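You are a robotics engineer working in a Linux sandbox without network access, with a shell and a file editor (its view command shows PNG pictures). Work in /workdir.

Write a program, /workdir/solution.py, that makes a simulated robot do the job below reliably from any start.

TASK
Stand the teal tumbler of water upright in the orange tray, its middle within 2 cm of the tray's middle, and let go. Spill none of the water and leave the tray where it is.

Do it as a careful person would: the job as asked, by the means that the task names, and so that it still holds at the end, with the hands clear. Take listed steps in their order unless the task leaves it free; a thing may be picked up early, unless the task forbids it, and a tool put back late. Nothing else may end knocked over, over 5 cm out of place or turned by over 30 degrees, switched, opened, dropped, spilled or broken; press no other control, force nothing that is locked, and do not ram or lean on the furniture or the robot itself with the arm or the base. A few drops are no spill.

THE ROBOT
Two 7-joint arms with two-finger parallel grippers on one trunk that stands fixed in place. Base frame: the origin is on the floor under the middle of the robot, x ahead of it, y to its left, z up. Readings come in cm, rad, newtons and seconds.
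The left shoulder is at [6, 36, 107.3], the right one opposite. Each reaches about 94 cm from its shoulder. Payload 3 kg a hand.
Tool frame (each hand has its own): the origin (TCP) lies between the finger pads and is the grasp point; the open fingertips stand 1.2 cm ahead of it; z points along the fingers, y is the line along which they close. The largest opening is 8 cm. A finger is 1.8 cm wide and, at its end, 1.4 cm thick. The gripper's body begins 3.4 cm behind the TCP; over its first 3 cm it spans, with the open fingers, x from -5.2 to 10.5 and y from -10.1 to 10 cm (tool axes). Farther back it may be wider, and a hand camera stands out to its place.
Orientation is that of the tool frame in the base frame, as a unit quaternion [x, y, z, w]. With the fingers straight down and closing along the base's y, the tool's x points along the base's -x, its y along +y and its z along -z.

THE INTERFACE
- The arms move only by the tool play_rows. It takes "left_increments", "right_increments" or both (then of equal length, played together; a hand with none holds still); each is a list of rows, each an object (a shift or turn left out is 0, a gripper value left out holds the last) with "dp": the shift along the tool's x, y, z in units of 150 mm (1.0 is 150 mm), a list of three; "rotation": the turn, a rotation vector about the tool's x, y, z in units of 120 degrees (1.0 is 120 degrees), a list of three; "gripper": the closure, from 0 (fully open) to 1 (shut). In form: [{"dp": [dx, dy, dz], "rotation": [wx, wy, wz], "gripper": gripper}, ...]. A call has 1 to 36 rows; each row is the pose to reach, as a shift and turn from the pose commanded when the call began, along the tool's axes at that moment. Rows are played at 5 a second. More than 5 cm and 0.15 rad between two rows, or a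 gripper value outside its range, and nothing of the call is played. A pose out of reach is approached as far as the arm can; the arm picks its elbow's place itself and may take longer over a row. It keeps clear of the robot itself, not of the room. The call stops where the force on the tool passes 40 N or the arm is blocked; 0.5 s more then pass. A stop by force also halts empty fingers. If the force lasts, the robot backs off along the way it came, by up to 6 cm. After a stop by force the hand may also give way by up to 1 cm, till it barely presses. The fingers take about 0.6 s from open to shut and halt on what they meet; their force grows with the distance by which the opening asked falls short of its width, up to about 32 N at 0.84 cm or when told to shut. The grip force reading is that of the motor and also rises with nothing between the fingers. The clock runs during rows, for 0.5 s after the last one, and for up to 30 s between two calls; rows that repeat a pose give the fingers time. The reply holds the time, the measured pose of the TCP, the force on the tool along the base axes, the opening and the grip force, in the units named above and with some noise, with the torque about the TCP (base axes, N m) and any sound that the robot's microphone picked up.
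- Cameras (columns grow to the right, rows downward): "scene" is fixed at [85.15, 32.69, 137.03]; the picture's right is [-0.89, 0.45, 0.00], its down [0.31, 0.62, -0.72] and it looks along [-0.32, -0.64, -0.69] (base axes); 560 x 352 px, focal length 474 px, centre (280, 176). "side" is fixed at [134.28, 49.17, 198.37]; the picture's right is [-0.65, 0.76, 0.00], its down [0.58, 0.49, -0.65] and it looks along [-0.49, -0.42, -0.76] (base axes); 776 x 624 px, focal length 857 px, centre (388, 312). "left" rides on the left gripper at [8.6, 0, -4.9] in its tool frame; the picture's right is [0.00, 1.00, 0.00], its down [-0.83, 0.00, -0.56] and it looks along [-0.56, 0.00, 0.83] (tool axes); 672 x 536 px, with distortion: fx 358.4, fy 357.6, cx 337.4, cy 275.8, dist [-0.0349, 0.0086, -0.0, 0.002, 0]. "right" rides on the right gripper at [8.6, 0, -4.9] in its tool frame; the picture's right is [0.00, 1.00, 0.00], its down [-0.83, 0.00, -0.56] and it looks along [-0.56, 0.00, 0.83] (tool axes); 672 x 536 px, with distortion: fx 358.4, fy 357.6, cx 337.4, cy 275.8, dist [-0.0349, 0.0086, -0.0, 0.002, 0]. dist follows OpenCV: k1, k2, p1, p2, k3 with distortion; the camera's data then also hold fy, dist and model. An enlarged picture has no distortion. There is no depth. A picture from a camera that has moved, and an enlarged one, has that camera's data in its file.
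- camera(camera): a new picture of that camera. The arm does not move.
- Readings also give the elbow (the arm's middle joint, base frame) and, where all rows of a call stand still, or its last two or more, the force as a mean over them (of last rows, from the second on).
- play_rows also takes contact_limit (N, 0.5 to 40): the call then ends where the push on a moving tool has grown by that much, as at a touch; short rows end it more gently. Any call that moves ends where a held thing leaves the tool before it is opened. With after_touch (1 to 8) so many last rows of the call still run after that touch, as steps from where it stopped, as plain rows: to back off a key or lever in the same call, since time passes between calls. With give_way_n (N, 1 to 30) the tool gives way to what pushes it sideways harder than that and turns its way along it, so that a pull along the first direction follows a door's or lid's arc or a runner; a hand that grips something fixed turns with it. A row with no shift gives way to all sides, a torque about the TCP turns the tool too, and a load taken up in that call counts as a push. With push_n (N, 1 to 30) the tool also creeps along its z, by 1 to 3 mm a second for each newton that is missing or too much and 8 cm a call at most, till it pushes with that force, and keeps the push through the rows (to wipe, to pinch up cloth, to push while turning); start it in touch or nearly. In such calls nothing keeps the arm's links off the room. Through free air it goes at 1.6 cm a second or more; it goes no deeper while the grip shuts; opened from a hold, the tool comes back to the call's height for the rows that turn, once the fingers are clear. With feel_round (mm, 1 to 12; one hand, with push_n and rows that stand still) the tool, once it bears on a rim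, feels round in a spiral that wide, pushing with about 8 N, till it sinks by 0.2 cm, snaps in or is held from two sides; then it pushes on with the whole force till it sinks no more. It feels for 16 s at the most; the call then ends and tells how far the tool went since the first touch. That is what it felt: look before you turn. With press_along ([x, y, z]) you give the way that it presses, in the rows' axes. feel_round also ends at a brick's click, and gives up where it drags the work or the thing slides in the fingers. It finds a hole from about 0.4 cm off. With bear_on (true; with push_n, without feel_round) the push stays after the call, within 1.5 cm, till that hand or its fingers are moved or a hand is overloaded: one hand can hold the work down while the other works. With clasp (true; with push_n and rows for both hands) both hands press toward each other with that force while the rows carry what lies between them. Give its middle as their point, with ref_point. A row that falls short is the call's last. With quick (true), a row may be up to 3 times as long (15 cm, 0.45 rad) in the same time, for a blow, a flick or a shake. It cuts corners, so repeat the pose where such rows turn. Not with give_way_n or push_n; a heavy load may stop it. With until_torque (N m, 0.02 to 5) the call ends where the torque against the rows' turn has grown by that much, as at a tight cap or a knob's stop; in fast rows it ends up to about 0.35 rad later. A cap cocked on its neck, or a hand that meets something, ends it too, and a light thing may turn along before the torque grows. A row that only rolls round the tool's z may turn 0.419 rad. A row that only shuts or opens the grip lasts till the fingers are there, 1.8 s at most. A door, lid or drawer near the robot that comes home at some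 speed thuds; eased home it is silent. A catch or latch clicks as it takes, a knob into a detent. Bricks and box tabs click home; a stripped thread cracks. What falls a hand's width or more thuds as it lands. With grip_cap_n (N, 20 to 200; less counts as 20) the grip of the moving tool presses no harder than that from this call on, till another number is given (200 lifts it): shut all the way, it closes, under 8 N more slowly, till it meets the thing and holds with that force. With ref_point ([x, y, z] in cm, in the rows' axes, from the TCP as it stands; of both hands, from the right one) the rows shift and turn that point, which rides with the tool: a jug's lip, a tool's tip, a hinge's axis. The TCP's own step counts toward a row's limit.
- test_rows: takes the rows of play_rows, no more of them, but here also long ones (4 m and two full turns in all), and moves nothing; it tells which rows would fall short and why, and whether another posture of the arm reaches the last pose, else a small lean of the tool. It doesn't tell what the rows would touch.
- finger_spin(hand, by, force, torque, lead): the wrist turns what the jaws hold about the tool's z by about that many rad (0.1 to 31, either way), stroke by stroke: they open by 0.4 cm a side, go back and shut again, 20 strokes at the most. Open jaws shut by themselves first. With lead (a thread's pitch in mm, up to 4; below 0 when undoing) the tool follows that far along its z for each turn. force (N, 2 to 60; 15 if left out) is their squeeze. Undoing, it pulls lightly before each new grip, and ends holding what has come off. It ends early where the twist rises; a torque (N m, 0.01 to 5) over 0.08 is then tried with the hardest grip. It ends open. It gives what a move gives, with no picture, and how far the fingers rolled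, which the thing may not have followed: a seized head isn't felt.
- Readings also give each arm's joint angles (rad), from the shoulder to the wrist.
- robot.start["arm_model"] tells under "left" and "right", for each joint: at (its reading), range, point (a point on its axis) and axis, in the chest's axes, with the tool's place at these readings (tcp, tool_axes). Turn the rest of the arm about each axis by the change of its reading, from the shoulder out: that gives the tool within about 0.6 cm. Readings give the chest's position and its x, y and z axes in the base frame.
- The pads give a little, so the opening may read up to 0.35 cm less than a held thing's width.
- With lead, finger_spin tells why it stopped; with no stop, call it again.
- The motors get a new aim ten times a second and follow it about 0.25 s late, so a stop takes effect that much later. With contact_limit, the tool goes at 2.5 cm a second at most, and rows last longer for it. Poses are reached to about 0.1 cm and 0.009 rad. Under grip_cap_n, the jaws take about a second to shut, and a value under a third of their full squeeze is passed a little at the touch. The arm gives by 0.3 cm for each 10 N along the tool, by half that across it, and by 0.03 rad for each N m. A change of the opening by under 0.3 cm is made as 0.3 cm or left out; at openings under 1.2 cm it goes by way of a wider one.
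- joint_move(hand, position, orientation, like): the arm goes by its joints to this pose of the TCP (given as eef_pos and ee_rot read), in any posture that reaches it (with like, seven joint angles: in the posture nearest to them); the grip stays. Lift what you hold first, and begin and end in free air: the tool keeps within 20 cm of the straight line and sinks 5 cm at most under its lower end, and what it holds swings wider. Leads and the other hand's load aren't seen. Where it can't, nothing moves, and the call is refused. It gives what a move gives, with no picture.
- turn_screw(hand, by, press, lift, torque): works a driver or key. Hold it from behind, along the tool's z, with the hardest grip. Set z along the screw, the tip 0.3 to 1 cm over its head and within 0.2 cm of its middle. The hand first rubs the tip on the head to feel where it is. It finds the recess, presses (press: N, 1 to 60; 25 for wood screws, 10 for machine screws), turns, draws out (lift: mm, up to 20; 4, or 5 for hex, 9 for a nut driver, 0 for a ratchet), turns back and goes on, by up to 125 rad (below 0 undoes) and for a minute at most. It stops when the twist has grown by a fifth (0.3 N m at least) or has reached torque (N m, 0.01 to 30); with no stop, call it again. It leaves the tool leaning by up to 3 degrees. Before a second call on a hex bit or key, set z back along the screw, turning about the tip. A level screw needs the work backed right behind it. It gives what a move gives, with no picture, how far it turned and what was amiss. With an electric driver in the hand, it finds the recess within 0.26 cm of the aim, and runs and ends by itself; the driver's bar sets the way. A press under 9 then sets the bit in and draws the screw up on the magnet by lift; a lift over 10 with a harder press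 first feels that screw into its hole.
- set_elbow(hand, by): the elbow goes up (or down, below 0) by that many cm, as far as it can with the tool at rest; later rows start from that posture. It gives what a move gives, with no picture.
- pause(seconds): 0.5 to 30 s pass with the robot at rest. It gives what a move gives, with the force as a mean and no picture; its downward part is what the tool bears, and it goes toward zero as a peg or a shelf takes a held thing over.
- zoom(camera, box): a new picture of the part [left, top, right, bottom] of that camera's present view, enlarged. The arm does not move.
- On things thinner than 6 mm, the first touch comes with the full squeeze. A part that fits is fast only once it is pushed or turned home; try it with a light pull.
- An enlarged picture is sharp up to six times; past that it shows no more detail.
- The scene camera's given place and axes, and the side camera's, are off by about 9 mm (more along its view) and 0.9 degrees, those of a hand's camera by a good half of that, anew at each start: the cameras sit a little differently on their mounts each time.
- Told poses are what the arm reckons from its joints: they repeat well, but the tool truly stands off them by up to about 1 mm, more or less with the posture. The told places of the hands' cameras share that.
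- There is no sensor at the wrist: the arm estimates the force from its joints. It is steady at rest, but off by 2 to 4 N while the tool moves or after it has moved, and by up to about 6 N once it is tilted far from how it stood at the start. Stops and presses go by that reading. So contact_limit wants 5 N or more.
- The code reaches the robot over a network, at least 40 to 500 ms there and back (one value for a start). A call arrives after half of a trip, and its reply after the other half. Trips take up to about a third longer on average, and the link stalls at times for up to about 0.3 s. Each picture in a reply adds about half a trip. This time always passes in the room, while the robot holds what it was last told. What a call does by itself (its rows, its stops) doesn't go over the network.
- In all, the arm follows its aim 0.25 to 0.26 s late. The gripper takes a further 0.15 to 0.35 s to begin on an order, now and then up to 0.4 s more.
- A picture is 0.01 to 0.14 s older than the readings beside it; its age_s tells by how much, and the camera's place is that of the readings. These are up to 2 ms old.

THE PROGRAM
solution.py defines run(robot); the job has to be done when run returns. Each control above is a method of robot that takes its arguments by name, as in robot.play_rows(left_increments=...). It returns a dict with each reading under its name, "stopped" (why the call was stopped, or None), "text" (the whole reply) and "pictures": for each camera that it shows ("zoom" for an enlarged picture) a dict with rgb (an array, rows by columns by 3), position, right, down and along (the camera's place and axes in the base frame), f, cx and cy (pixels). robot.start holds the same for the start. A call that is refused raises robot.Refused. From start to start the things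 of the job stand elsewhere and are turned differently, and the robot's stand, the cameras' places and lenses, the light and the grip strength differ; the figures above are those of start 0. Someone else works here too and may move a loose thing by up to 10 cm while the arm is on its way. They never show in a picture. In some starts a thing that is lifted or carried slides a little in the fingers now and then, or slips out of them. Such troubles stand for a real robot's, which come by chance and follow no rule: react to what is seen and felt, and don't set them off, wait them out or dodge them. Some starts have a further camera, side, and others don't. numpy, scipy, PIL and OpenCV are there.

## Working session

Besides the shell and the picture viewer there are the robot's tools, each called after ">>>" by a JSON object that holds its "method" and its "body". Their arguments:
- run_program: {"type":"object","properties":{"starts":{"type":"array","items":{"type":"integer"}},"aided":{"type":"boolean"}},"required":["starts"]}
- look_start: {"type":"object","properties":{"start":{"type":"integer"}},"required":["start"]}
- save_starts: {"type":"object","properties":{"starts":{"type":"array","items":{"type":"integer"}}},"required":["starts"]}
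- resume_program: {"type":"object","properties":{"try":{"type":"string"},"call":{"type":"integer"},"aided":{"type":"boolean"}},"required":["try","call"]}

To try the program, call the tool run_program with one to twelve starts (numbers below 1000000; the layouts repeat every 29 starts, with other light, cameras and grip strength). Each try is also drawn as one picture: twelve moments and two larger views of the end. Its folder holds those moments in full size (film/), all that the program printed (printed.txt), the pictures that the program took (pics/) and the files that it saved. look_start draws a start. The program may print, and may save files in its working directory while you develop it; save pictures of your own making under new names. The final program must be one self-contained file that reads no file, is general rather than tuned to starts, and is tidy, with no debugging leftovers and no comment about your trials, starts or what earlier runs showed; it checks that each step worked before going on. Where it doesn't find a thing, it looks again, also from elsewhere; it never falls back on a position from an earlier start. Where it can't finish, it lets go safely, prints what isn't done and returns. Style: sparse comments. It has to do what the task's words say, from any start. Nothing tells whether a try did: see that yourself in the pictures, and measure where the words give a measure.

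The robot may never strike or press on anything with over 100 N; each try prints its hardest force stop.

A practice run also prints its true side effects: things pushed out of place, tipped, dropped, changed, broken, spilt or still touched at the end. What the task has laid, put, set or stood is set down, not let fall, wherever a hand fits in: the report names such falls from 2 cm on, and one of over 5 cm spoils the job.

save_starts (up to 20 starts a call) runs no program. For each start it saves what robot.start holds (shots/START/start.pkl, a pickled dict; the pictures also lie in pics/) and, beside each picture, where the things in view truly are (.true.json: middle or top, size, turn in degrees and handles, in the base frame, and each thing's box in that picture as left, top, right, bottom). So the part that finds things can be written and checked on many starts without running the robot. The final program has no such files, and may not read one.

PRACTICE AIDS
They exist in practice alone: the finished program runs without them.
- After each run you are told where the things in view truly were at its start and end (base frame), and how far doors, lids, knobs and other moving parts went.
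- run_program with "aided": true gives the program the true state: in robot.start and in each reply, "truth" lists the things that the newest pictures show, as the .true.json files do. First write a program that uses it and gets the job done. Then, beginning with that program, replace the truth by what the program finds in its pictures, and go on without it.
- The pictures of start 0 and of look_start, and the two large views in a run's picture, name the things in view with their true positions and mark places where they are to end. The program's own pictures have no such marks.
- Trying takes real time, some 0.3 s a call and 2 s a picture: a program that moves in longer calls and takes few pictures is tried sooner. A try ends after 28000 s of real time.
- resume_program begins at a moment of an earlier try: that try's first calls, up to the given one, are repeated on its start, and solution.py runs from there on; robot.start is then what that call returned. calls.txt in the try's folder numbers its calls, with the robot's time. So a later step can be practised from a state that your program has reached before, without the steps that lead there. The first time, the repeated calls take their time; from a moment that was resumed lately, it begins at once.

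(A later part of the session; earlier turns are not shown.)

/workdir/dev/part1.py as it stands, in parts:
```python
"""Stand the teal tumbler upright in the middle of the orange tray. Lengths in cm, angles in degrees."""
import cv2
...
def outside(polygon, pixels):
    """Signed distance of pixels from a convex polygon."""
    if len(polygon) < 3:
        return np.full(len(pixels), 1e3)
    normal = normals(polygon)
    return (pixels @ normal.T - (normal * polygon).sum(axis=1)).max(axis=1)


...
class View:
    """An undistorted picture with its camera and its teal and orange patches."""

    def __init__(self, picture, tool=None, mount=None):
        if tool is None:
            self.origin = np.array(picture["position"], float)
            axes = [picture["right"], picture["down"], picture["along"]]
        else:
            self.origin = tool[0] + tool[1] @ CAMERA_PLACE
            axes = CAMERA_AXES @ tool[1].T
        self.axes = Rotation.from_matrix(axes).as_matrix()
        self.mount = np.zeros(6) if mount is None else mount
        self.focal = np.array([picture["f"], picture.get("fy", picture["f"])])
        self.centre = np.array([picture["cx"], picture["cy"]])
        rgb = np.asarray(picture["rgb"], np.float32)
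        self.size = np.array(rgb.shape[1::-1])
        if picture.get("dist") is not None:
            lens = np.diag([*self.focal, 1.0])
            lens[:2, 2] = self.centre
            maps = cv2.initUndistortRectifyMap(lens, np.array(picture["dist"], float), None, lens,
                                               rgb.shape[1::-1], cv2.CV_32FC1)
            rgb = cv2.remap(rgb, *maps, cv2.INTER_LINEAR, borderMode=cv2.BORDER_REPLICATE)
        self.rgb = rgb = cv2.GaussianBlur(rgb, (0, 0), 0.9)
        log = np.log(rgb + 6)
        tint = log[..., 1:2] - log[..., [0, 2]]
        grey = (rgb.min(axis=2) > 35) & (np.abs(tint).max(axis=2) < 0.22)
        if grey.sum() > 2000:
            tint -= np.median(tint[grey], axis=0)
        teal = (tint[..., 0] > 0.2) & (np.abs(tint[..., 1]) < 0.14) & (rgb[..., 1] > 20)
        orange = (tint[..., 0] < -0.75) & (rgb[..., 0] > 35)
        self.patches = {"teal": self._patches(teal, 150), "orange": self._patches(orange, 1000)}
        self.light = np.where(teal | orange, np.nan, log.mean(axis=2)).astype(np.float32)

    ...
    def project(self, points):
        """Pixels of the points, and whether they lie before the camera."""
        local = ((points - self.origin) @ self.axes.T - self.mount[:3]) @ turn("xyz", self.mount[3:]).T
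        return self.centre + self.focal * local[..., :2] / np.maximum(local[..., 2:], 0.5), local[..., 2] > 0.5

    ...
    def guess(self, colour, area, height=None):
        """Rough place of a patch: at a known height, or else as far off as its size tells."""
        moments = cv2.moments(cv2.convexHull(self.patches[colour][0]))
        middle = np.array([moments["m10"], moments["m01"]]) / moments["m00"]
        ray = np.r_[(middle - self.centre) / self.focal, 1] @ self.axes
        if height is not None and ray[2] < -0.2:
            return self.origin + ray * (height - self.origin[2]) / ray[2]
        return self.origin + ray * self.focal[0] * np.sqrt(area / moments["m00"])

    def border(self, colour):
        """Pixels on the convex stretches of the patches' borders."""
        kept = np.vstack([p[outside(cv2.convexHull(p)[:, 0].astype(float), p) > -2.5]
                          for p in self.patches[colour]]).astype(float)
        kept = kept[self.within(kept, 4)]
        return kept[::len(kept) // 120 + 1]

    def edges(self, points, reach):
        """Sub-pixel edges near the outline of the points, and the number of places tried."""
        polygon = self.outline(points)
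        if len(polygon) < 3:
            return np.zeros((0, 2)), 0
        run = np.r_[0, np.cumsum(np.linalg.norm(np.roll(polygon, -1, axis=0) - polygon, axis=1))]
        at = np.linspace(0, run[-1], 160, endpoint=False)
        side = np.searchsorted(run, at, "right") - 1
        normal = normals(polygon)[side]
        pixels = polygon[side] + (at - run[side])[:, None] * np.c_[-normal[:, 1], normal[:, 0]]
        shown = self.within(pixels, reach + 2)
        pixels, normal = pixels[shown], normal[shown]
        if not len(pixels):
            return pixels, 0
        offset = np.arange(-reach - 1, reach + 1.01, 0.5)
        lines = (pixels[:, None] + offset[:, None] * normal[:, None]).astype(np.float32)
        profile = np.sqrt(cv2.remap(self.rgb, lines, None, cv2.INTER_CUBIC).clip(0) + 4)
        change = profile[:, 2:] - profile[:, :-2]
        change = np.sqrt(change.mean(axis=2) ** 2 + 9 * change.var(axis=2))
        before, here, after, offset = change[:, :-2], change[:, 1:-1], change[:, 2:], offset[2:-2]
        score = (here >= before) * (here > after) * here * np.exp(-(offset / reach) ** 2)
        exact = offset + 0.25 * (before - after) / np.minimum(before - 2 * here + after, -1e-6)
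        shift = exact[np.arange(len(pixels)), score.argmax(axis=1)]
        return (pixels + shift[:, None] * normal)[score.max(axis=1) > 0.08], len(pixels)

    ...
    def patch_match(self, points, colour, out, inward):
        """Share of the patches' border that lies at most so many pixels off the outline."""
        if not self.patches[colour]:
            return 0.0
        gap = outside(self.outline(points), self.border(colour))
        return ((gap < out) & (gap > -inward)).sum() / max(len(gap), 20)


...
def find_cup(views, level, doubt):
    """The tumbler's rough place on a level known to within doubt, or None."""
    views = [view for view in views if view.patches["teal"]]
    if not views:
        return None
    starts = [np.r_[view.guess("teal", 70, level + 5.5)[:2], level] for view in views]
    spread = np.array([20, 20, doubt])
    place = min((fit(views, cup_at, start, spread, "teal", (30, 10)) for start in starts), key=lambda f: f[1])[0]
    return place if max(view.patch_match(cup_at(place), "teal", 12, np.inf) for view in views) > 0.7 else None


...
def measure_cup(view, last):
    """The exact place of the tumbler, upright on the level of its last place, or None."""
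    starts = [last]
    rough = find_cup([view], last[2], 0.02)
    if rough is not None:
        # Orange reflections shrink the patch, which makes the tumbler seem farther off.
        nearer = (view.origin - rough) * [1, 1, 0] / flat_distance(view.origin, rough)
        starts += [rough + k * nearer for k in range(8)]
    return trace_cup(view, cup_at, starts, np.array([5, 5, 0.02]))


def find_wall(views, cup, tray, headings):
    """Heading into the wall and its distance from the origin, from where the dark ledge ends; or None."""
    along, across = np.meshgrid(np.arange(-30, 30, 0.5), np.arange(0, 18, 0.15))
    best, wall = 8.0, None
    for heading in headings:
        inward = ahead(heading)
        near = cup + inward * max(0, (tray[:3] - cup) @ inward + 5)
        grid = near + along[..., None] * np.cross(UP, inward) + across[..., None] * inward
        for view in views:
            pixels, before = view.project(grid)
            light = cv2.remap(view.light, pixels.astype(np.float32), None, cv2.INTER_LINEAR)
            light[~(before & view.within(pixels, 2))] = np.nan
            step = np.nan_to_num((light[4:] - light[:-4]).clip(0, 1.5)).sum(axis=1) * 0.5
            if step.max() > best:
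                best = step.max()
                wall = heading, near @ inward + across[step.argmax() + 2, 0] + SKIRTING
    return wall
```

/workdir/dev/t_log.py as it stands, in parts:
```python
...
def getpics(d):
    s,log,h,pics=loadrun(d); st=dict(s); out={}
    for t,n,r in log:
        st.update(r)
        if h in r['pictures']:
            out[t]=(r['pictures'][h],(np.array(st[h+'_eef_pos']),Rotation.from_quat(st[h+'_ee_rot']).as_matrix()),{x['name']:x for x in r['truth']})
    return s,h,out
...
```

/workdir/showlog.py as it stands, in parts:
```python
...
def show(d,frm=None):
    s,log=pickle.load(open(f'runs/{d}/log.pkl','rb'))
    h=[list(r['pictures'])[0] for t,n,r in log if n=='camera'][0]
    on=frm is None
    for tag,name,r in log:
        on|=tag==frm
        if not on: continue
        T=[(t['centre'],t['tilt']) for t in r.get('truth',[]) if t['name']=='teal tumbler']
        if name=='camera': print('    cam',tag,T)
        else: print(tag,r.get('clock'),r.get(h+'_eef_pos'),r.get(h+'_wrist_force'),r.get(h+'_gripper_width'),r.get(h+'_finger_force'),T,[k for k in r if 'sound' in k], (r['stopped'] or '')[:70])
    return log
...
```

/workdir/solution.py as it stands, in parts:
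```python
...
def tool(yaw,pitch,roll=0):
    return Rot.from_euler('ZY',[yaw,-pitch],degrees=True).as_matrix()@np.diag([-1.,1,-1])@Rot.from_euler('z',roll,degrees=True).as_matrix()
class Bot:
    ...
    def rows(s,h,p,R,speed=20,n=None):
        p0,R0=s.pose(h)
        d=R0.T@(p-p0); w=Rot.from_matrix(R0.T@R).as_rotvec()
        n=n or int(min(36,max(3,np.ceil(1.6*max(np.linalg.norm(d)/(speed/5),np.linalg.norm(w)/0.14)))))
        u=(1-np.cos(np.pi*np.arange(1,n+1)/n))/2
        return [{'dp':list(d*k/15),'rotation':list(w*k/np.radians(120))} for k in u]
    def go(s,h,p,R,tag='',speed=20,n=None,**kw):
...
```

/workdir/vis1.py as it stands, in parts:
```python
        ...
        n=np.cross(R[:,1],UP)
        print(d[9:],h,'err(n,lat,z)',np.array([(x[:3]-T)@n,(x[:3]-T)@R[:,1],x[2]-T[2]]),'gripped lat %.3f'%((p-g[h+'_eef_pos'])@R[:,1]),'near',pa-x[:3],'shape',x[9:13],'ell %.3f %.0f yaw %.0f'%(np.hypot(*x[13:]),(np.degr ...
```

```bash
cd /workdir && cat > dev/main.py <<'EOF'
"""Stand the teal tumbler upright in the middle of the orange tray. Lengths in cm, angles in degrees."""
import cv2
import numpy as np
from scipy.optimize import least_squares
from scipy.spatial.transform import Rotation

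UP = np.array([0.0, 0.0, 1.0])
CUP_HEIGHT, CUP_RIM, CUP_FOOT = 10.0, 3.68, 3.12
TRAY_LENGTH, TRAY_WIDTH, TRAY_HEIGHT, TRAY_FLOOR = 27.6, 21.2, 5.8, 0.4
SKIRTING = 1.0

CAMERA_PLACE = np.array([8.6, 0.0, -4.9])
CAMERA_AXES = np.array([[0, 1, 0], [-0.8271, 0, -0.5621], [-0.5621, 0, 0.8271]])
MOUNT_SPREAD = np.array([0.3, 0.3, 0.6, 0.4, 0.4, 0.4])

PITCH = 25  # keeps the palm off the wall, and off the rim at GRIP_HEIGHT
GRIP_HEIGHT = CUP_HEIGHT - 2.0
GRIP_FORCE = 20
CARRY_HEIGHT = TRAY_HEIGHT + 2.0
REACH = 70.8
TOLERANCE = 1.3
ATTEMPTS = 10


class Trouble(Exception):
    """A step did not work."""


def turn(axes, angles):
    return Rotation.from_euler(axes, angles, degrees=True).as_matrix()


def ahead(heading):
    return turn("z", heading)[:, 0]


def tool_axes(heading, pitch=PITCH, roll=0):
    """Fingers down, leaning toward heading by pitch."""
    return turn("ZY", [heading, -pitch]) @ np.diag([-1.0, 1, -1]) @ turn("z", roll)


def flat_distance(a, b):
    return np.hypot(a[0] - b[0], a[1] - b[1])


def ring(radius, z):
    angle = np.linspace(0, 2 * np.pi, 72, endpoint=False)
    return np.c_[radius * np.cos(angle), radius * np.sin(angle), np.full(72, z)]


def rounded_box(length, width, radius, z):
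    arc = ring(radius, z)[1::2]
    corners = arc + np.sign(arc) * [length / 2 - radius, width / 2 - radius, 0]
    return np.vstack([corners] + [np.linspace(corners[i - 1], corners[i], 12) for i in (0, 9, 18, 27)])


CUP = np.vstack([ring(CUP_FOOT - 0.2, 0), ring(CUP_FOOT, 0.2),
                 ring(CUP_RIM, CUP_HEIGHT - 0.1), ring(CUP_RIM - 0.1, CUP_HEIGHT)])
TRAY = np.vstack([rounded_box(21.8, 15.8, 1.5, 0),
                  rounded_box(TRAY_LENGTH, TRAY_WIDTH, 2.2, TRAY_HEIGHT - 0.8),
                  rounded_box(TRAY_LENGTH, TRAY_WIDTH, 2.2, TRAY_HEIGHT - 0.4),
                  rounded_box(TRAY_LENGTH - 1.5, TRAY_WIDTH - 1.5, 1.5, TRAY_HEIGHT)])


def cup_at(place):
    """place: the middle of the foot."""
    return CUP + place


def tray_at(pose):
    """pose: the middle of the foot, then the heading of the long side."""
    return TRAY @ turn("z", pose[3]).T + pose[:3]


def normals(polygon):
    side = np.roll(polygon, -1, axis=0) - polygon
    return np.c_[side[:, 1], -side[:, 0]] / (np.linalg.norm(side, axis=1, keepdims=True) + 1e-9)


def outside(polygon, pixels):
    """Signed distance of pixels from a convex polygon."""
    if len(polygon) < 3:
        return np.full(len(pixels), 1e3)
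    normal = normals(polygon)
    return (pixels @ normal.T - (normal * polygon).sum(axis=1)).max(axis=1)


def find_patches(mask, least):
    """Borders of the big patches in a mask, the biggest first."""
    mask = cv2.morphologyEx(mask.astype(np.uint8), cv2.MORPH_OPEN, np.ones((3, 3), np.uint8))
    found = cv2.findContours(mask, cv2.RETR_EXTERNAL, cv2.CHAIN_APPROX_NONE)[0]
    found = sorted(found, key=cv2.contourArea, reverse=True)
    if not found or cv2.contourArea(found[0]) < least:
        return []
    return [patch[:, 0] for patch in found if cv2.contourArea(patch) > 0.1 * cv2.contourArea(found[0])]


class View:
    """An undistorted picture with its camera and its teal and orange patches."""

    def __init__(self, picture, tool=None, mount=None):
        if tool is None:
            self.origin = np.array(picture["position"], float)
            axes = [picture["right"], picture["down"], picture["along"]]
        else:
            self.origin = tool[0] + tool[1] @ CAMERA_PLACE
            axes = CAMERA_AXES @ tool[1].T
        self.axes = Rotation.from_matrix(axes).as_matrix()
        self.mount = np.zeros(6) if mount is None else mount
        self.focal = np.array([picture["f"], picture.get("fy", picture["f"])])
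        self.centre = np.array([picture["cx"], picture["cy"]])
        rgb = np.asarray(picture["rgb"], np.float32)
        self.size = np.array(rgb.shape[1::-1])
        if picture.get("dist") is not None:
            lens = np.diag([*self.focal, 1.0])
            lens[:2, 2] = self.centre
            maps = cv2.initUndistortRectifyMap(lens, np.array(picture["dist"], float), None, lens,
                                               rgb.shape[1::-1], cv2.CV_32FC1)
            rgb = cv2.remap(rgb, *maps, cv2.INTER_LINEAR, borderMode=cv2.BORDER_REPLICATE)
        self.rgb = rgb = cv2.GaussianBlur(rgb, (0, 0), 0.9)
        log = np.log(rgb + 6)
        tint = log[..., 1:2] - log[..., [0, 2]]
        grey = (rgb.min(axis=2) > 35) & (np.abs(tint).max(axis=2) < 0.22)
        if grey.sum() > 2000:
            tint -= np.median(tint[grey], axis=0)
        teal = (tint[..., 0] > 0.2) & (np.abs(tint[..., 1]) < 0.14) & (rgb[..., 1] > 20)
        orange = (tint[..., 0] < -0.75) & (rgb[..., 0] > 35)
        self.patches = {"teal": find_patches(teal, 150), "orange": find_patches(orange, 1000)}
        self.light = np.where(teal | orange, np.nan, log.mean(axis=2)).astype(np.float32)

    def within(self, pixels, margin):
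        return np.all((pixels >= margin) & (pixels <= self.size - 1 - margin), axis=-1)

    def project(self, points):
        """Pixels of the points, and whether they lie before the camera."""
        local = ((points - self.origin) @ self.axes.T - self.mount[:3]) @ turn("xyz", self.mount[3:]).T
        return self.centre + self.focal * local[..., :2] / np.maximum(local[..., 2:], 0.5), local[..., 2] > 0.5

    def outline(self, points):
        pixels, before = self.project(points)
        pixels = pixels[before]
        if len(pixels) < 3:
            return pixels
        return pixels[cv2.convexHull(pixels.astype(np.float32), returnPoints=False)[:, 0]]

    def guess(self, colour, area, height=None):
        """Rough place of a patch: at a known height, or else as far off as its size tells."""
        moments = cv2.moments(cv2.convexHull(self.patches[colour][0]))
        middle = np.array([moments["m10"], moments["m01"]]) / moments["m00"]
        ray = np.r_[(middle - self.centre) / self.focal, 1] @ self.axes
        if height is not None and ray[2] < -0.2:
            return self.origin + ray * (height - self.origin[2]) / ray[2]
        return self.origin + ray * self.focal[0] * np.sqrt(area / moments["m00"])

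    def border(self, colour):
        """Pixels on the convex stretches of the patches' borders."""
        kept = np.vstack([patch[outside(cv2.convexHull(patch)[:, 0].astype(float), patch) > -2.5]
                          for patch in self.patches[colour]]).astype(float)
        kept = kept[self.within(kept, 4)]
        return kept[::len(kept) // 120 + 1]

    def edges(self, points, reach):
        """Sub-pixel edges near the outline of the points, and the number of places tried."""
        polygon = self.outline(points)
        if len(polygon) < 3:
            return np.zeros((0, 2)), 0
        length = np.r_[0, np.cumsum(np.linalg.norm(np.roll(polygon, -1, axis=0) - polygon, axis=1))]
        at = np.linspace(0, length[-1], 160, endpoint=False)
        side = np.searchsorted(length, at, "right") - 1
        normal = normals(polygon)[side]
        pixels = polygon[side] + (at - length[side])[:, None] * np.c_[-normal[:, 1], normal[:, 0]]
        shown = self.within(pixels, reach + 2)
        pixels, normal = pixels[shown], normal[shown]
        if not len(pixels):
            return pixels, 0
        offset = np.arange(-reach - 1, reach + 1.01, 0.5)
        lines = (pixels[:, None] + offset[:, None] * normal[:, None]).astype(np.float32)
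        profile = np.sqrt(cv2.remap(self.rgb, lines, None, cv2.INTER_CUBIC).clip(0) + 4)
        change = profile[:, 2:] - profile[:, :-2]
        change = np.sqrt(change.mean(axis=2) ** 2 + 9 * change.var(axis=2))
        before, here, after, offset = change[:, :-2], change[:, 1:-1], change[:, 2:], offset[2:-2]
        score = (here >= before) * (here > after) * here * np.exp(-(offset / reach) ** 2)
        exact = offset + 0.25 * (before - after) / np.minimum(before - 2 * here + after, -1e-6)
        shift = exact[np.arange(len(pixels)), score.argmax(axis=1)]
        return (pixels + shift[:, None] * normal)[score.max(axis=1) > 0.08], len(pixels)

    def patch_match(self, points, colour, outward, inward=np.inf):
        """Share of the patches' border that lies at most so many pixels off the outline."""
        if not self.patches[colour]:
            return 0.0
        gap = outside(self.outline(points), self.border(colour))
        return ((gap < outward) & (gap > -inward)).sum() / max(len(gap), 20)

    def cup_match(self, points):
        """From 0 to 1: how well the outline follows edges and holds the teal patch."""
        found, tried = self.edges(points, 5)
        on_edges = np.exp(-(outside(self.outline(points), found) / 2.5) ** 2).sum() / max(tried, 30)
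        return on_edges * self.patch_match(points, "teal", 10)


def soften(gap, scale):
    return np.sign(gap) * np.sqrt(np.log1p((gap / scale) ** 2))


def solve(shape, marks, loss, start, prior, spread):
    """Parameters that put the shape's outline on the marked pixels of each view, and the cost."""
    def residuals(steps):
        points = shape(prior + steps * spread)
        return np.concatenate([loss(outside(view.outline(points), pixels)) for view, pixels in marks] + [steps])

    result = least_squares(residuals, (start - prior) / spread, x_scale="jac", max_nfev=30, ftol=1e-4)
    return prior + result.x * spread, result.cost


def fit_patches(views, colour, shape, starts, spread, scales):
    """The best fit of a shape to the patches of a colour."""
    marks, fits = [(view, view.border(colour)) for view in views], []
    for start in starts:
        pose = start
        for scale in scales:
            # A border inside the outline may be that of something in front, so it counts for less.
            def loss(gap):
                return np.where(gap > 0, soften(gap, scale), 0.6 * soften(gap, 0.6 * scale))
            pose, cost = solve(shape, marks, loss, pose, start, np.array(spread))
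        fits.append((cost + 0.05 * flat_distance(pose, starts[0]), pose))
    return min(fits, key=lambda fit: fit[0])[1]


def fit_edges(views, shape, starts, spread, reaches=(12, 6, 3)):
    """The best fit of the tumbler to the edges of all views, or None."""
    best, found = 0.55, None
    for start in starts:
        pose = start
        for reach in reaches:
            marks = [(view, view.edges(shape(pose), reach)[0]) for view in views]
            pose = solve(shape, marks, lambda gap: 0.5 * soften(gap, reach / 6), pose, start, np.array(spread))[0]
        match = min(view.cup_match(shape(pose)) for view in views)
        if match > best:
            best, found = match, pose
    return found


def find_tray(views, last=None):
    """The tray's pose, or None. A last pose gives its level and its rough heading."""
    views = [view for view in views if view.patches["orange"]]
    if not views:
        return None
    if last is None:
        starts = [np.r_[view.guess("orange", 450) - 3 * UP, heading] for view in views for heading in (0, 45, 90, 135)]
        spread, scales = [20, 20, 20, 60], (40, 15)
    else:
        starts = [last] + [np.r_[view.guess("orange", 450, last[2] + 3)[:2], last[2:]] for view in views]
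        spread, scales = [10, 10, 0.03, 5], (40, 12, 4)
    pose = fit_patches(views, "orange", tray_at, starts, spread, scales)
    slack = scales[-1] + 2
    return pose if max(view.patch_match(tray_at(pose), "orange", slack, slack) for view in views) > 0.6 else None


def find_cup(views, level, doubt):
    """The tumbler's rough place on a level known to within doubt, or None."""
    views = [view for view in views if view.patches["teal"]]
    if not views:
        return None
    starts = [np.r_[view.guess("teal", 70, level + CUP_HEIGHT / 2)[:2], level] for view in views]
    place = fit_patches(views, "teal", cup_at, starts, [20, 20, doubt], (30, 10))
    return place if max(view.patch_match(cup_at(place), "teal", 12) for view in views) > 0.7 else None


def measure_cup(view, last):
    """The exact place of the tumbler, upright on the level of its last place, or None."""
    starts = [last]
    rough = find_cup([view], last[2], 0.02)
    if rough is not None:
        # Orange reflections shrink the patch, which makes the tumbler seem farther off.
        nearer = (view.origin - rough) * [1, 1, 0] / flat_distance(view.origin, rough)
        starts += [rough + k * nearer for k in range(8)]
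    return fit_edges([view], cup_at, starts, [5, 5, 0.02])


def find_wall(views, cup, tray, headings):
    """Heading into the wall and its distance from the origin, from where the dark ledge ends; or None."""
    along, across = np.meshgrid(np.arange(-30, 30, 0.5), np.arange(0, 18, 0.15))
    best, wall = 16.0, None
    for heading in headings:
        inward = ahead(heading)
        near = cup + inward * ((tray[:3] - cup) @ inward + 4)
        grid = near + along[..., None] * np.cross(UP, inward) + across[..., None] * inward
        for view in views:
            pixels, before = view.project(grid)
            light = cv2.remap(view.light, pixels.astype(np.float32), None, cv2.INTER_LINEAR)
            light[~(before & view.within(pixels, 2))] = np.nan
            step = np.nan_to_num((light[4:] - light[:-4]).clip(0, 1.5)).sum(axis=1)
            if step.max() > best:
                best, wall = step.max(), (heading, near @ inward + across[step.argmax() + 2, 0] + SKIRTING)
    return wall


class Arm:
    def __init__(self, robot, name, side):
        self.robot, self.name, self.side = robot, name, side
        self.shoulder = np.array([6.0, 36 * side, 107.3])
        self.readings = robot.start
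        self.mount = np.zeros(6)

    def read(self, what):
        return self.readings[f"{self.name}_{what}"]

    def pose(self):
        return np.array(self.read("eef_pos"), float), Rotation.from_quat(self.read("ee_rot")).as_matrix()

    def holds(self):
        return abs(self.read("gripper_width") - 7.1) < 0.5 and self.read("finger_force") > 8

    def stretch(self, place, axes):
        """Distance from the shoulder to the wrist at this pose of the tool."""
        span = place - 20.7 * axes[:, 2] - self.shoulder
        return np.hypot(span @ axes[:, 2], np.linalg.norm(span @ axes[:, :2]) - 8.8)

    def play(self, rows, **options):
        self.readings = self.robot.play_rows(**{f"{self.name}_increments": rows}, **options)
        return self.readings["stopped"]

    def glide(self, place, axes, speed, **options):
        """One eased, straight move; returns why it was stopped, if it was."""
        here, now = self.pose()
        shift, spin = (place - here) @ now, np.degrees(Rotation.from_matrix(now.T @ axes).as_rotvec())
        seconds = np.pi / 2 * max(np.linalg.norm(shift) / speed, np.linalg.norm(spin) / 35)
        count = int(np.clip(np.ceil(5 * seconds), 3, 36))
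        progress = (1 - np.cos(np.linspace(0, np.pi, count + 1)[1:])) / 2
        return self.play([{"dp": (shift * k / 15).tolist(), "rotation": (spin * k / 120).tolist()}
                          for k in progress], **options)

    def move(self, place, axes, speed=20, **options):
        stopped = self.glide(place, axes, speed, **options)
        if stopped or np.linalg.norm(self.pose()[0] - place) > 1:
            raise Trouble(f"the {self.name} hand did not get there ({stopped or 'out of reach'})")

    def shift(self, by, speed):
        here, axes = self.pose()
        self.move(here + by, axes, speed)

    def grip(self, closure):
        self.play([{"gripper": closure}] * 7, grip_cap_n=GRIP_FORCE)

    def settle(self):
        self.readings = self.robot.pause(seconds=0.5)

    def look(self):
        self.settle()
        return View(self.robot.camera(camera=self.name)["pictures"][self.name], self.pose(), self.mount)


class Job:
    def __init__(self, robot):
        self.robot = robot
        self.arms = [Arm(robot, "left", 1), Arm(robot, "right", -1)]
        self.cup = self.tray = self.wall = None
        self.seated = self.hang = None

    def room(self, place):
        """Distance from the wall."""
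        return self.wall[1] - place[:3] @ ahead(self.wall[0])

    def goal(self):
        return self.tray[:3] + TRAY_FLOOR * UP

    def in_tray(self, place):
        return np.all(np.abs((place - self.tray[:3]) @ turn("z", self.tray[3])) < [TRAY_LENGTH / 2, TRAY_WIDTH / 2, 5])

    def other(self, arm):
        return self.arms[arm is self.arms[0]]

    def stance(self, arm, place):
        """Cost and heading of the arm's best hold on a tumbler standing at place."""
        options = [(np.inf, self.wall[0])]
        for swing in range(-60, 61, 5):
            forward, sideways = np.abs(ahead(swing)[:2])
            bulge = max(2.85 * forward + 1.8 * sideways, 10 * sideways)
            stretch = arm.stretch(place + GRIP_HEIGHT * UP, tool_axes(self.wall[0] + swing))
            if stretch < REACH and (swing == 0 or bulge + 0.8 < self.room(place)):
                options.append((abs(swing) / 8 + max(0, stretch - REACH + 3), self.wall[0] + swing))
        return min(options)

    def plan(self, holder=None):
        """The arm that carries the tumbler and where to: the tray, or a spot on the ledge for the other arm."""
        goal, inward = self.goal(), ahead(self.wall[0])
        along = np.cross(UP, inward)
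        gap = (self.cup - goal) @ along
        spots = [self.tray[:3] + inward * (self.room(goal) - 8) + along * np.sign(gap) * distance
                 for distance in np.arange(TRAY_LENGTH / 2 + CUP_RIM + 3, abs(gap), 2)]
        options = []
        for arm in [holder] if holder else self.arms:
            fetch = 0 if holder else self.stance(arm, self.cup)[0]
            options.append((fetch + self.stance(arm, goal)[0], arm, goal))
            deliver = self.stance(self.other(arm), goal)[0]
            for spot in spots:
                handover = self.stance(arm, spot)[0] + self.stance(self.other(arm), spot)[0]
                options.append((100 + fetch + handover + deliver, arm, spot))
        cost, arm, target = min(options, key=lambda option: option[0])
        return (arm, target) if np.isfinite(cost) else (None, None)

    def travel(self, arm, place, axes):
        """Moves high up and away from the wall where the way is long."""
        here, now = arm.pose()
        if flat_distance(here, place) > 15:
            top = max(here[2], place[2])
            back = max(0, 18 - self.room(here)) * ahead(self.wall[0]) if self.wall else 0
            clear = np.r_[here[:2], top] - back
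            if np.linalg.norm(clear - here) > 1:
                arm.move(clear, now)
            if top > place[2] + 2:
                arm.move(np.r_[place[:2], top], axes)
        arm.move(place, axes)

    def park(self, arm, swing=0, pitch=0):
        place, axes = np.array([42.0, 36 * arm.side, 103]), tool_axes(swing * arm.side, pitch)
        here, now = arm.pose()
        if np.linalg.norm(here - place) > 1 or not np.allclose(now, axes, atol=0.05):
            self.travel(arm, place, axes)

    def fixed_views(self):
        names = [name for name in self.robot.start["pictures"] if name not in ("left", "right")]
        return [View(self.robot.camera(camera=name)["pictures"][name]) for name in names]

    def survey(self, views=None):
        """Finds the tray, the tumbler and the wall roughly, looking from elsewhere until all are seen."""
        for lookout in (None, (0, 0), (-35, 20), (35, 20)):
            if lookout:
                for arm in self.arms:
                    self.park(arm, *lookout)
            if lookout or not views:
                views = self.fixed_views() + [arm.look() for arm in self.arms]
            tray = find_tray(views)
            cup = None if tray is None else find_cup(views, tray[2], 0.3)
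            if cup is None:
                continue
            bearing = np.degrees(np.arctan2(cup[1] + tray[1], cup[0] + tray[0]))
            wall = self.wall or find_wall(views, cup, tray, np.arange(bearing - 70, bearing + 70, 2))
            if wall:
                self.cup, self.tray, self.wall = cup, tray, wall
                return
        raise Trouble("the tumbler and the tray were not both found on the ledge")

    def look_from(self, arm, front, above, pitch, roll=0):
        """A picture with the hand so far in front of the tumbler and above its rim."""
        front += max(0, CUP_RIM - self.room(self.cup))
        place = self.cup - front * ahead(self.wall[0]) + (CUP_HEIGHT + above) * UP
        self.travel(arm, place, tool_axes(self.wall[0], pitch, roll))
        return arm.look()

    def inspect(self, arm):
        """Measures the tumbler from several sides, and with it how the hand's camera sits on its mount."""
        def shape(x):
            arm.mount[:] = x[3:]
            return cup_at(x[:3])

        views = [self.look_from(arm, 14, 12, 0)]
        rough = find_cup(views, self.cup[2], 0.3)
        if rough is None:
            raise Trouble("the tumbler is not where it was seen")
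        if self.in_tray(rough):
            exact = measure_cup(views[0], rough)
            rough = rough if exact is None else exact
        self.cup = rough
        views += [self.look_from(arm, *pose) for pose in ((10, 7, 20, 30), (10, 7, 20, -30), (8, 4, 32))]
        mount = arm.mount.copy()
        starts = [np.r_[place, mount] for place in (rough, find_cup(views, rough[2], 3)) if place is not None]
        found = fit_edges(views, shape, starts, np.r_[5, 5, 5, MOUNT_SPREAD], (16, 10, 5, 3))
        arm.mount[:] = mount if found is None else found[3:]
        if found is None:
            raise Trouble("the tumbler was not seen standing still and upright")
        self.cup = found[:3]
        self.tray[2] = self.cup[2] - TRAY_FLOOR * self.in_tray(self.cup)
        self.update_tray(views[:1])
        headings = self.wall[0] + np.arange(-4, 4.1, 0.5)
        self.wall = find_wall(views, np.r_[self.cup[:2], self.tray[2]], self.tray, headings) or self.wall

    def update_tray(self, views):
        tray = find_tray(views, self.tray)
        if tray is not None:
            self.tray = tray
        return tray is not None

    def grasp(self, arm):
        """Slides the open fingers round the tumbler from the front, looking at every stage, and shuts them."""
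        heading = self.stance(arm, self.cup)[1]
        axes = tool_axes(heading)
        for front, above, speed in ((6, 4.5, 12), (6, 0, 8), (2.5, 0, 4), (0, 0, 2.5)):
            arm.move(self.cup + (GRIP_HEIGHT + above) * UP - front * ahead(heading), axes, speed)
            view = arm.look()
            seen = measure_cup(view, self.cup)
            if seen is None or flat_distance(seen, self.cup) > (1.0 if front > 5 else 0.5):
                raise Trouble("the tumbler has moved")
            sideways = np.cross(UP, ahead(heading))
            self.cup = self.cup + sideways * ((seen - self.cup) @ sideways)
        arm.grip(1.0)
        self.seated = self.see_hold(arm, arm.look())
        if self.seated is None:
            raise Trouble("the fingers did not shut on the tumbler")
        self.hang = self.cup - arm.pose()[0]
        self.drop = -self.hang[2]

    def see_hold(self, arm, view):
        """The held tumbler's shift, depth under the fingers and tilt; None if it is not held or not seen."""
        here, axes = arm.pose()

        def shape(x):
            return cup_at([x[0], x[1], -x[2]]) @ Rotation.from_rotvec(axes[:, 1] * np.radians(x[3])).as_matrix().T + here

        starts = [np.array([0, 0, GRIP_HEIGHT + slide, 0]) for slide in np.arange(-0.25, 2.8, 0.25)]
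        return fit_edges([view], shape, starts, [0.1, 0.1, 1, 10]) if arm.holds() else None

    def hold_over(self, arm, place, height, axes, speed):
        """Holds the tumbler's foot so high over place, and notes how far it has slid in the fingers."""
        arm.move(place + (height + self.drop) * UP, axes, speed)
        view = arm.look()
        if not arm.holds():
            raise Trouble("the tumbler slipped out of the fingers")
        hold = self.see_hold(arm, view)
        if hold is not None:
            self.drop = -self.hang[2] + hold[2] - self.seated[2]
        return view

    def carry(self, arm):
        off_wall = max(0, CUP_RIM + 1.5 - self.room(self.cup)) * ahead(self.wall[0])
        self.hold_over(arm, self.cup - off_wall, CARRY_HEIGHT, arm.pose()[1], 7)
        for _ in range(5):
            target = self.plan(arm)[1]
            if target is None:
                raise Trouble("the tray is out of reach")
            axes = tool_axes(self.stance(arm, target)[1])
            view = self.hold_over(arm, target, CARRY_HEIGHT, axes, 12)
            if not self.in_tray(target):
                break
            if not self.update_tray([view]):
                self.update_tray(self.fixed_views())
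                continue
            if flat_distance(self.goal(), target) < 0.4:
                break
        else:
            raise Trouble("the tray was not found under the hand")
        self.set_down(arm, target, axes)

    def set_down(self, arm, place, axes):
        self.hold_over(arm, place, 1.8, axes, 6)
        for _ in range(3):
            arm.glide(place + (self.drop - 0.8) * UP, axes, 0.6, contact_limit=5)
            if arm.pose()[0][2] < place[2] + self.drop + 0.4:
                break
        else:
            raise Trouble("something is under the tumbler")
        self.cup = np.r_[arm.pose()[0][:2], place[2]]
        arm.grip(0.0)
        if arm.read("gripper_width") < 7.7:
            raise Trouble("the fingers did not open")
        self.withdraw(arm)

    def withdraw(self, arm):
        forward = arm.pose()[1][:, 2] * [1, 1, 0] / np.sin(np.radians(PITCH))
        arm.shift(6 * UP - 7 * forward, 8)

    def check(self, arm):
        """Whether the tumbler is seen upright in the middle of the tray."""
        view = self.look_from(arm, 14, 12, 0)
        seen = measure_cup(view, self.cup)
        if seen is None or not self.update_tray([view]):
            return False
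        self.cup = seen
        return flat_distance(self.cup, self.tray) < TOLERANCE

    def recover(self, arm):
        """Puts a held tumbler back where it stood; leaves the hand open and clear."""
        arm.settle()
        here, axes = arm.pose()
        if arm.holds() and flat_distance(here, self.cup) + abs(here[2] - self.cup[2] - GRIP_HEIGHT) > 1:
            arm.move(np.r_[here[:2], self.cup[2] + CARRY_HEIGHT + self.drop], axes, 6)
            axes = tool_axes(self.stance(arm, self.cup)[1])
            self.hold_over(arm, self.cup, CARRY_HEIGHT, axes, 12)
            self.set_down(arm, self.cup, axes)
            return
        if arm.holds():
            arm.grip(0.0)
        # Fingers that shut on nothing may be inside the rim, so they rise before they open.
        rise = self.cup[2] + CUP_HEIGHT + 5 - here[2]
        if rise > 0:
            arm.shift(rise * UP - 2 * ahead(self.wall[0]), 6)
        if arm.read("gripper_width") < 7.7:
            arm.grip(0.0)

    def work(self):
        self.survey([View(picture) for picture in self.robot.start["pictures"].values()])
        problem = "the tumbler does not stand in the middle of the tray"
        for _ in range(ATTEMPTS):
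            arm = self.plan()[0] or min(self.arms, key=lambda arm: np.linalg.norm(self.cup - arm.shoulder))
            try:
                self.park(self.other(arm))
                self.inspect(arm)
                if flat_distance(self.cup, self.tray) > TOLERANCE:
                    carrier = self.plan()[0]
                    if carrier is None:
                        raise Trouble("the tumbler or the tray is out of reach")
                    if carrier is not arm:
                        continue
                    self.grasp(arm)
                    self.carry(arm)
                if self.in_tray(self.cup) and self.check(arm):
                    return
            except (Trouble, self.robot.Refused) as trouble:
                problem = str(trouble)
                print("Trying again:", problem)
                self.recover(arm)
                self.survey()
        raise Trouble(problem)


def run(robot):
    try:
        Job(robot).work()
    except (Trouble, robot.Refused) as trouble:
        print("Not done: the tumbler is not known to stand in the tray;", trouble)
    else:
        print("Done: the tumbler stands in the middle of the tray.")
EOF
cat > dev/hooks.py <<'EOF'


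import pickle as _pk, time as _tm
np.set_printoptions(precision=2, suppress=True, linewidth=200)
_LOG, _TXT = [], []
_real_run = run
class _Spy:
    def __init__(s, r): s._r = r; s.start = r.start; s.Refused = r.Refused; s.clock = 0
    def __getattr__(s, n):
        f = getattr(s._r, n)
        def g(**k):
            r = f(**k); _LOG.append((n, k, r)); s.clock = r.get('clock', s.clock)
            if r.get('stopped'): _TXT.append(f'   call {len(_LOG)} stopped: {r["stopped"][:90]}')
            return r
        return g
def _trace(owner, name, show):
    f = getattr(owner, name) if owner else globals()[name]
    def g(*a, **k):
        try: r = f(*a, **k)
        except Trouble as e:
            _TXT.append(f'[{len(_LOG)}] {name} TROUBLE {e}'); raise
        _TXT.append(f'[{len(_LOG)}] {name} {show(r, *a)}'); return r
    setattr(owner, name, g) if owner else globals().__setitem__(name, g)
_trace(Job, 'survey', lambda r, j, *a: f'cup {j.cup} tray {j.tray} wall {np.array(j.wall)}')
_trace(Job, 'inspect', lambda r, j, a: f'{a.name} cup {j.cup} room {j.room(j.cup):.1f} tray {j.tray} wall {np.array(j.wall)} mount {a.mount}')
_trace(Job, 'plan', lambda r, j, *a: f'{r[0] and r[0].name} {r[1]} ' + (f'{np.array(j.stance(r[0], j.cup))} {np.array(j.stance(r[0], r[1]))}' if r[0] else ''))
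_trace(Job, 'see_hold', lambda r, j, a, v: f'{r} w {a.read("gripper_width")} F {a.read("finger_force")} at {a.pose()[0]}')
_trace(Job, 'update_tray', lambda r, j, v: f'{r} {j.tray}')
_trace(Job, 'grasp', lambda r, j, a: f'{j.cup}')
_trace(Job, 'set_down', lambda r, j, a, p, x: f'{p} -> {j.cup} drop {j.drop:.2f}')
_trace(Job, 'check', lambda r, j, a: f'{r} {j.cup} off {flat_distance(j.cup, j.tray):.2f}')
_trace(Job, 'carry', lambda r, j, a: '')
_trace(None, 'measure_cup', lambda r, v, l: f'{None if r is None else (r - l, round(v.cup_match(cup_at(r)), 2))}')
def run(robot):
    s = _Spy(robot)
    try: _real_run(s)
    finally:
        _TXT.append(f'clock {s.clock}')
        open('trace.txt', 'w').write('\n'.join(_TXT) + '\n')
        if KEEP: _pk.dump((robot.start, _LOG), open('log.pkl', 'wb'))
KEEP = True
EOF
cat dev/main.py dev/hooks.py > solution.py; df -h /workdir | tail -1
```

```text
/dev/vda        252G  2.0G   80G   3% /
```

>>> {"method": "run_program", "body": {"starts": [0,4,7,12,20,25]}}

```text
start 0: the program ran to its end; ended at 80 s after 46 calls; force stops 0; side effects: none; picture: runs/006_start0/film.png
truly, at the start (base frame, cm): teal tumbler middle [65.4, -31.3, 70.1], turned -23.0 degrees; tray top [80.8, -9.7, 65.5], turned -136.0 degrees; flush knob middle [69.8, -31.3, 104.4], slid to -0.0 (shut 0.0, open 0.8); orange tray middle [80.8, -9.7, 68.0], turned -136.0 degrees
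truly, at the end (base frame, cm): teal tumbler middle [80.8, -9.7, 70.5], turned -21.0 degrees; tray top [80.8, -9.7, 65.5], turned -136.0 degrees; orange tray middle [80.8, -9.7, 68.0], turned -136.0 degrees; flush knob middle [69.8, -31.3, 104.4], slid to -0.0 (shut 0.0, open 0.8); hand spray lever middle [82.5, 0.7, 47.3], turned to -0.0 degrees (shut 0.0, open 8.0); angle valve knob middle [75.7, -0.4, 45.9], turned to 0.0 degrees (shut 0.0, open 90.0); chrome hand spray middle [80.5, 2.6, 45.1], turned -135.0 degrees
truly, parts that move: flush knob slides from 0 (shut) to 8 (open) mm: -0 at the start, -0 to -0 on the way, -0 at the end; angle valve knob turns from 0 (shut) to 90 (open) degrees: 0 at the start, 0 to 0 on the way, 0 at the end; toilet seat turns from 0 (shut) to 96 (open) degrees: -0 at the start, -0 to -0 on the way, -0 at the end; toilet lid turns from 0 (shut) to 98 (open) degrees: -0 at the start, -0 to -0 on the way, -0 at the end; hand spray lever turns from 0 (shut) to 8 (open) degrees: -0 at the start, -0 to -0 on the way, -0 at the end
Done: the tumbler stands in the middle of the tray.

start 4: the program ran to its end; ended at 159 s after 86 calls; force stops 0; side effects: none; picture: runs/006_start4/film.png
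truly, at the start (base frame, cm): teal tumbler middle [75.7, -13.4, 70.1], turned -115.0 degrees; tray top [69.0, 30.2, 65.5], turned -91.0 degrees; washer lid middle [42.2, -73.0, 62.4], turned to -0.0 degrees (shut 0.0, open 104.0); washer inlet knob middle [73.2, -48.5, 100.0], turned to 0.0 degrees (shut 0.0, open 90.0); wash timer middle [70.1, -69.2, 64.1], turned to 0.0 degrees (shut 0.0, open 270.0); orange tray middle [69.0, 30.2, 68.0], turned -91.0 degrees; flush knob middle [76.5, 7.2, 104.4], slid to -0.0 (shut 0.0, open 0.8); drain dial middle [70.1, -85.0, 64.1], turned to 0.0 degrees (shut 0.0, open 60.0); inlet hose middle [73.7, -46.5, 60.9]
truly, at the end (base frame, cm): teal tumbler middle [69.1, 30.2, 70.5], turned -115.0 degrees; tray top [69.0, 30.2, 65.5], turned -91.0 degrees; orange tray middle [69.0, 30.2, 68.0], turned -91.0 degrees; washer inlet knob middle [73.2, -48.5, 100.0], turned to 0.0 degrees (shut 0.0, open 90.0); flush knob middle [76.5, 7.2, 104.4], slid to -0.0 (shut 0.0, open 0.8); hand spray lever middle [62.9, 38.8, 47.3], turned to -0.0 degrees (shut 0.0, open 8.0); angle valve knob middle [58.9, 33.2, 45.9], turned to 0.0 degrees (shut 0.0, open 90.0); chrome hand spray middle [60.1, 38.8, 45.1], turned -90.0 degrees
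truly, parts that move: washer lid turns from 0 (shut) to 104 (open) degrees: -0 at the start, -0 to -0 on the way, -0 at the end; washer inlet knob turns from 0 (shut) to 90 (open) degrees: 0 at the start, 0 to 0 on the way, 0 at the end; wash timer turns from 0 (shut) to 270 (open) degrees: 0 at the start, 0 to 0 on the way, 0 at the end; flush knob slides from 0 (shut) to 8 (open) mm: -0 at the start, -0 to -0 on the way, -0 at the end; drain dial turns from 0 (shut) to 60 (open) degrees: 0 at the start, 0 to 0 on the way, 0 at the end; angle valve knob turns from 0 (shut) to 90 (open) degrees: 0 at the start, 0 to 0 on the way, 0 at the end; hand spray lever turns from 0 (shut) to 8 (open) degrees: -0 at the start, -0 to -0 on the way, -0 at the end; toilet seat turns from 0 (shut) to 96 (open) degrees: -0 at the start, -0 to -0 on the way, -0 at the end
Done: the tumbler stands in the middle of the tray.

start 7: the program ran to its end; ended at 86 s after 45 calls; force stops 0; side effects: none; picture: runs/006_start7/film.png
truly, at the start (base frame, cm): teal tumbler middle [58.1, -32.4, 70.1], turned -125.0 degrees; tray top [83.1, -5.9, 65.5], turned 52.0 degrees; flush knob middle [69.8, -31.3, 104.4], slid to -0.0 (shut 0.0, open 0.8); orange tray middle [83.1, -5.9, 68.0], turned 52.0 degrees
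truly, at the end (base frame, cm): teal tumbler middle [83.3, -5.8, 70.5], turned -102.0 degrees; tray top [83.1, -5.9, 65.5], turned 52.0 degrees; orange tray middle [83.1, -5.9, 68.0], turned 52.0 degrees; flush knob middle [69.8, -31.3, 104.4], slid to -0.0 (shut 0.0, open 0.8); hand spray lever middle [82.5, 0.7, 47.3], turned to -0.0 degrees (shut 0.0, open 8.0); chrome hand spray middle [80.5, 2.6, 45.1], turned -135.0 degrees; angle valve knob middle [75.7, -0.4, 45.9], turned to 0.0 degrees (shut 0.0, open 90.0)
truly, parts that move: flush knob slides from 0 (shut) to 8 (open) mm: -0 at the start, -0 to -0 on the way, -0 at the end; toilet lid turns from 0 (shut) to 98 (open) degrees: -0 at the start, -0 to -0 on the way, -0 at the end; toilet seat turns from 0 (shut) to 96 (open) degrees: -0 at the start, -0 to -0 on the way, -0 at the end; angle valve knob turns from 0 (shut) to 90 (open) degrees: 0 at the start, 0 to 0 on the way, 0 at the end; hand spray lever turns from 0 (shut) to 8 (open) degrees: -0 at the start, -0 to -0 on the way, -0 at the end
Done: the tumbler stands in the middle of the tray.

start 12: the program ran to its end; ended at 68 s after 45 calls; force stops 0; side effects: none; picture: runs/006_start12/film.png
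truly, at the start (base frame, cm): teal tumbler middle [81.1, -14.7, 70.1], turned -69.0 degrees; tray top [72.2, 12.0, 65.5], turned 93.0 degrees; orange tray middle [72.2, 12.0, 68.0], turned 93.0 degrees; flush knob middle [81.5, 7.2, 104.4], slid to -0.0 (shut 0.0, open 0.8)
truly, at the end (base frame, cm): teal tumbler middle [72.2, 11.8, 70.5], turned -68.0 degrees; tray top [72.2, 12.0, 65.5], turned 93.0 degrees; orange tray middle [72.2, 12.0, 68.0], turned 93.0 degrees; flush knob middle [81.5, 7.2, 104.4], slid to -0.0 (shut 0.0, open 0.8)
truly, parts that move: flush knob slides from 0 (shut) to 8 (open) mm: -0 at the start, -0 to -0 on the way, -0 at the end; angle valve knob turns from 0 (shut) to 90 (open) degrees: 0 at the start, 0 to 0 on the way, 0 at the end; hand spray lever turns from 0 (shut) to 8 (open) degrees: -0 at the start, -0 to -0 on the way, -0 at the end; toilet seat turns from 0 (shut) to 96 (open) degrees: -0 at the start, -0 to -0 on the way, -0 at the end; toilet lid turns from 0 (shut) to 98 (open) degrees: -0 at the start, -0 to -0 on the way, -0 at the end
Done: the tumbler stands in the middle of the tray.

start 20: the program ran to its end; ended at 70 s after 44 calls; force stops 0; side effects: none; picture: runs/006_start20/film.png
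truly, at the start (base frame, cm): teal tumbler middle [61.2, -29.6, 70.1], turned -128.0 degrees; tray top [80.9, -7.6, 65.5], turned 47.0 degrees; flush knob middle [69.8, -31.3, 104.4], slid to -0.0 (shut 0.0, open 0.8); orange tray middle [80.9, -7.6, 68.0], turned 47.0 degrees
truly, at the end (base frame, cm): teal tumbler middle [80.9, -7.5, 70.5], turned -128.0 degrees; tray top [80.9, -7.6, 65.5], turned 47.0 degrees; orange tray middle [80.9, -7.6, 68.0], turned 47.0 degrees; flush knob middle [69.8, -31.3, 104.4], slid to -0.0 (shut 0.0, open 0.8); hand spray lever middle [82.5, 0.7, 47.3], turned to -0.0 degrees (shut 0.0, open 8.0); angle valve knob middle [75.7, -0.4, 45.9], turned to 0.0 degrees (shut 0.0, open 90.0); chrome hand spray middle [80.5, 2.6, 45.1], turned -135.0 degrees
truly, parts that move: flush knob slides from 0 (shut) to 8 (open) mm: -0 at the start, -0 to -0 on the way, -0 at the end; toilet lid turns from 0 (shut) to 98 (open) degrees: -0 at the start, -0 to -0 on the way, -0 at the end; toilet seat turns from 0 (shut) to 96 (open) degrees: -0 at the start, -0 to -0 on the way, -0 at the end; angle valve knob turns from 0 (shut) to 90 (open) degrees: 0 at the start, 0 to 0 on the way, 0 at the end; hand spray lever turns from 0 (shut) to 8 (open) degrees: -0 at the start, -0 to -0 on the way, -0 at the end
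Done: the tumbler stands in the middle of the tray.

start 25: the program ran to its end; ended at 91 s after 45 calls; force stops 0; side effects: none; picture: runs/006_start25/film.png
truly, at the start (base frame, cm): teal tumbler middle [76.2, -1.9, 70.1], turned -6.0 degrees; tray top [69.0, 35.2, 65.5], turned -91.0 degrees; orange tray middle [69.0, 35.2, 68.0], turned -91.0 degrees; flush knob middle [76.5, 12.2, 104.4], slid to -0.0 (shut 0.0, open 0.8)
truly, at the end (base frame, cm): teal tumbler middle [69.1, 35.3, 70.5], turned -3.0 degrees; tray top [69.0, 35.2, 65.5], turned -91.0 degrees; orange tray middle [69.0, 35.2, 68.0], turned -91.0 degrees; flush knob middle [76.5, 12.2, 104.4], slid to -0.0 (shut 0.0, open 0.8); hand spray lever middle [62.9, 43.8, 47.3], turned to -0.0 degrees (shut 0.0, open 8.0); angle valve knob middle [58.9, 38.2, 45.9], turned to 0.0 degrees (shut 0.0, open 90.0); chrome hand spray middle [60.1, 43.8, 45.1], turned -90.0 degrees
truly, parts that move: flush knob slides from 0 (shut) to 8 (open) mm: -0 at the start, -0 to -0 on the way, -0 at the end; angle valve knob turns from 0 (shut) to 90 (open) degrees: 0 at the start, 0 to 0 on the way, 0 at the end; hand spray lever turns from 0 (shut) to 8 (open) degrees: -0 at the start, -0 to -0 on the way, -0 at the end
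Done: the tumbler stands in the middle of the tray.
```

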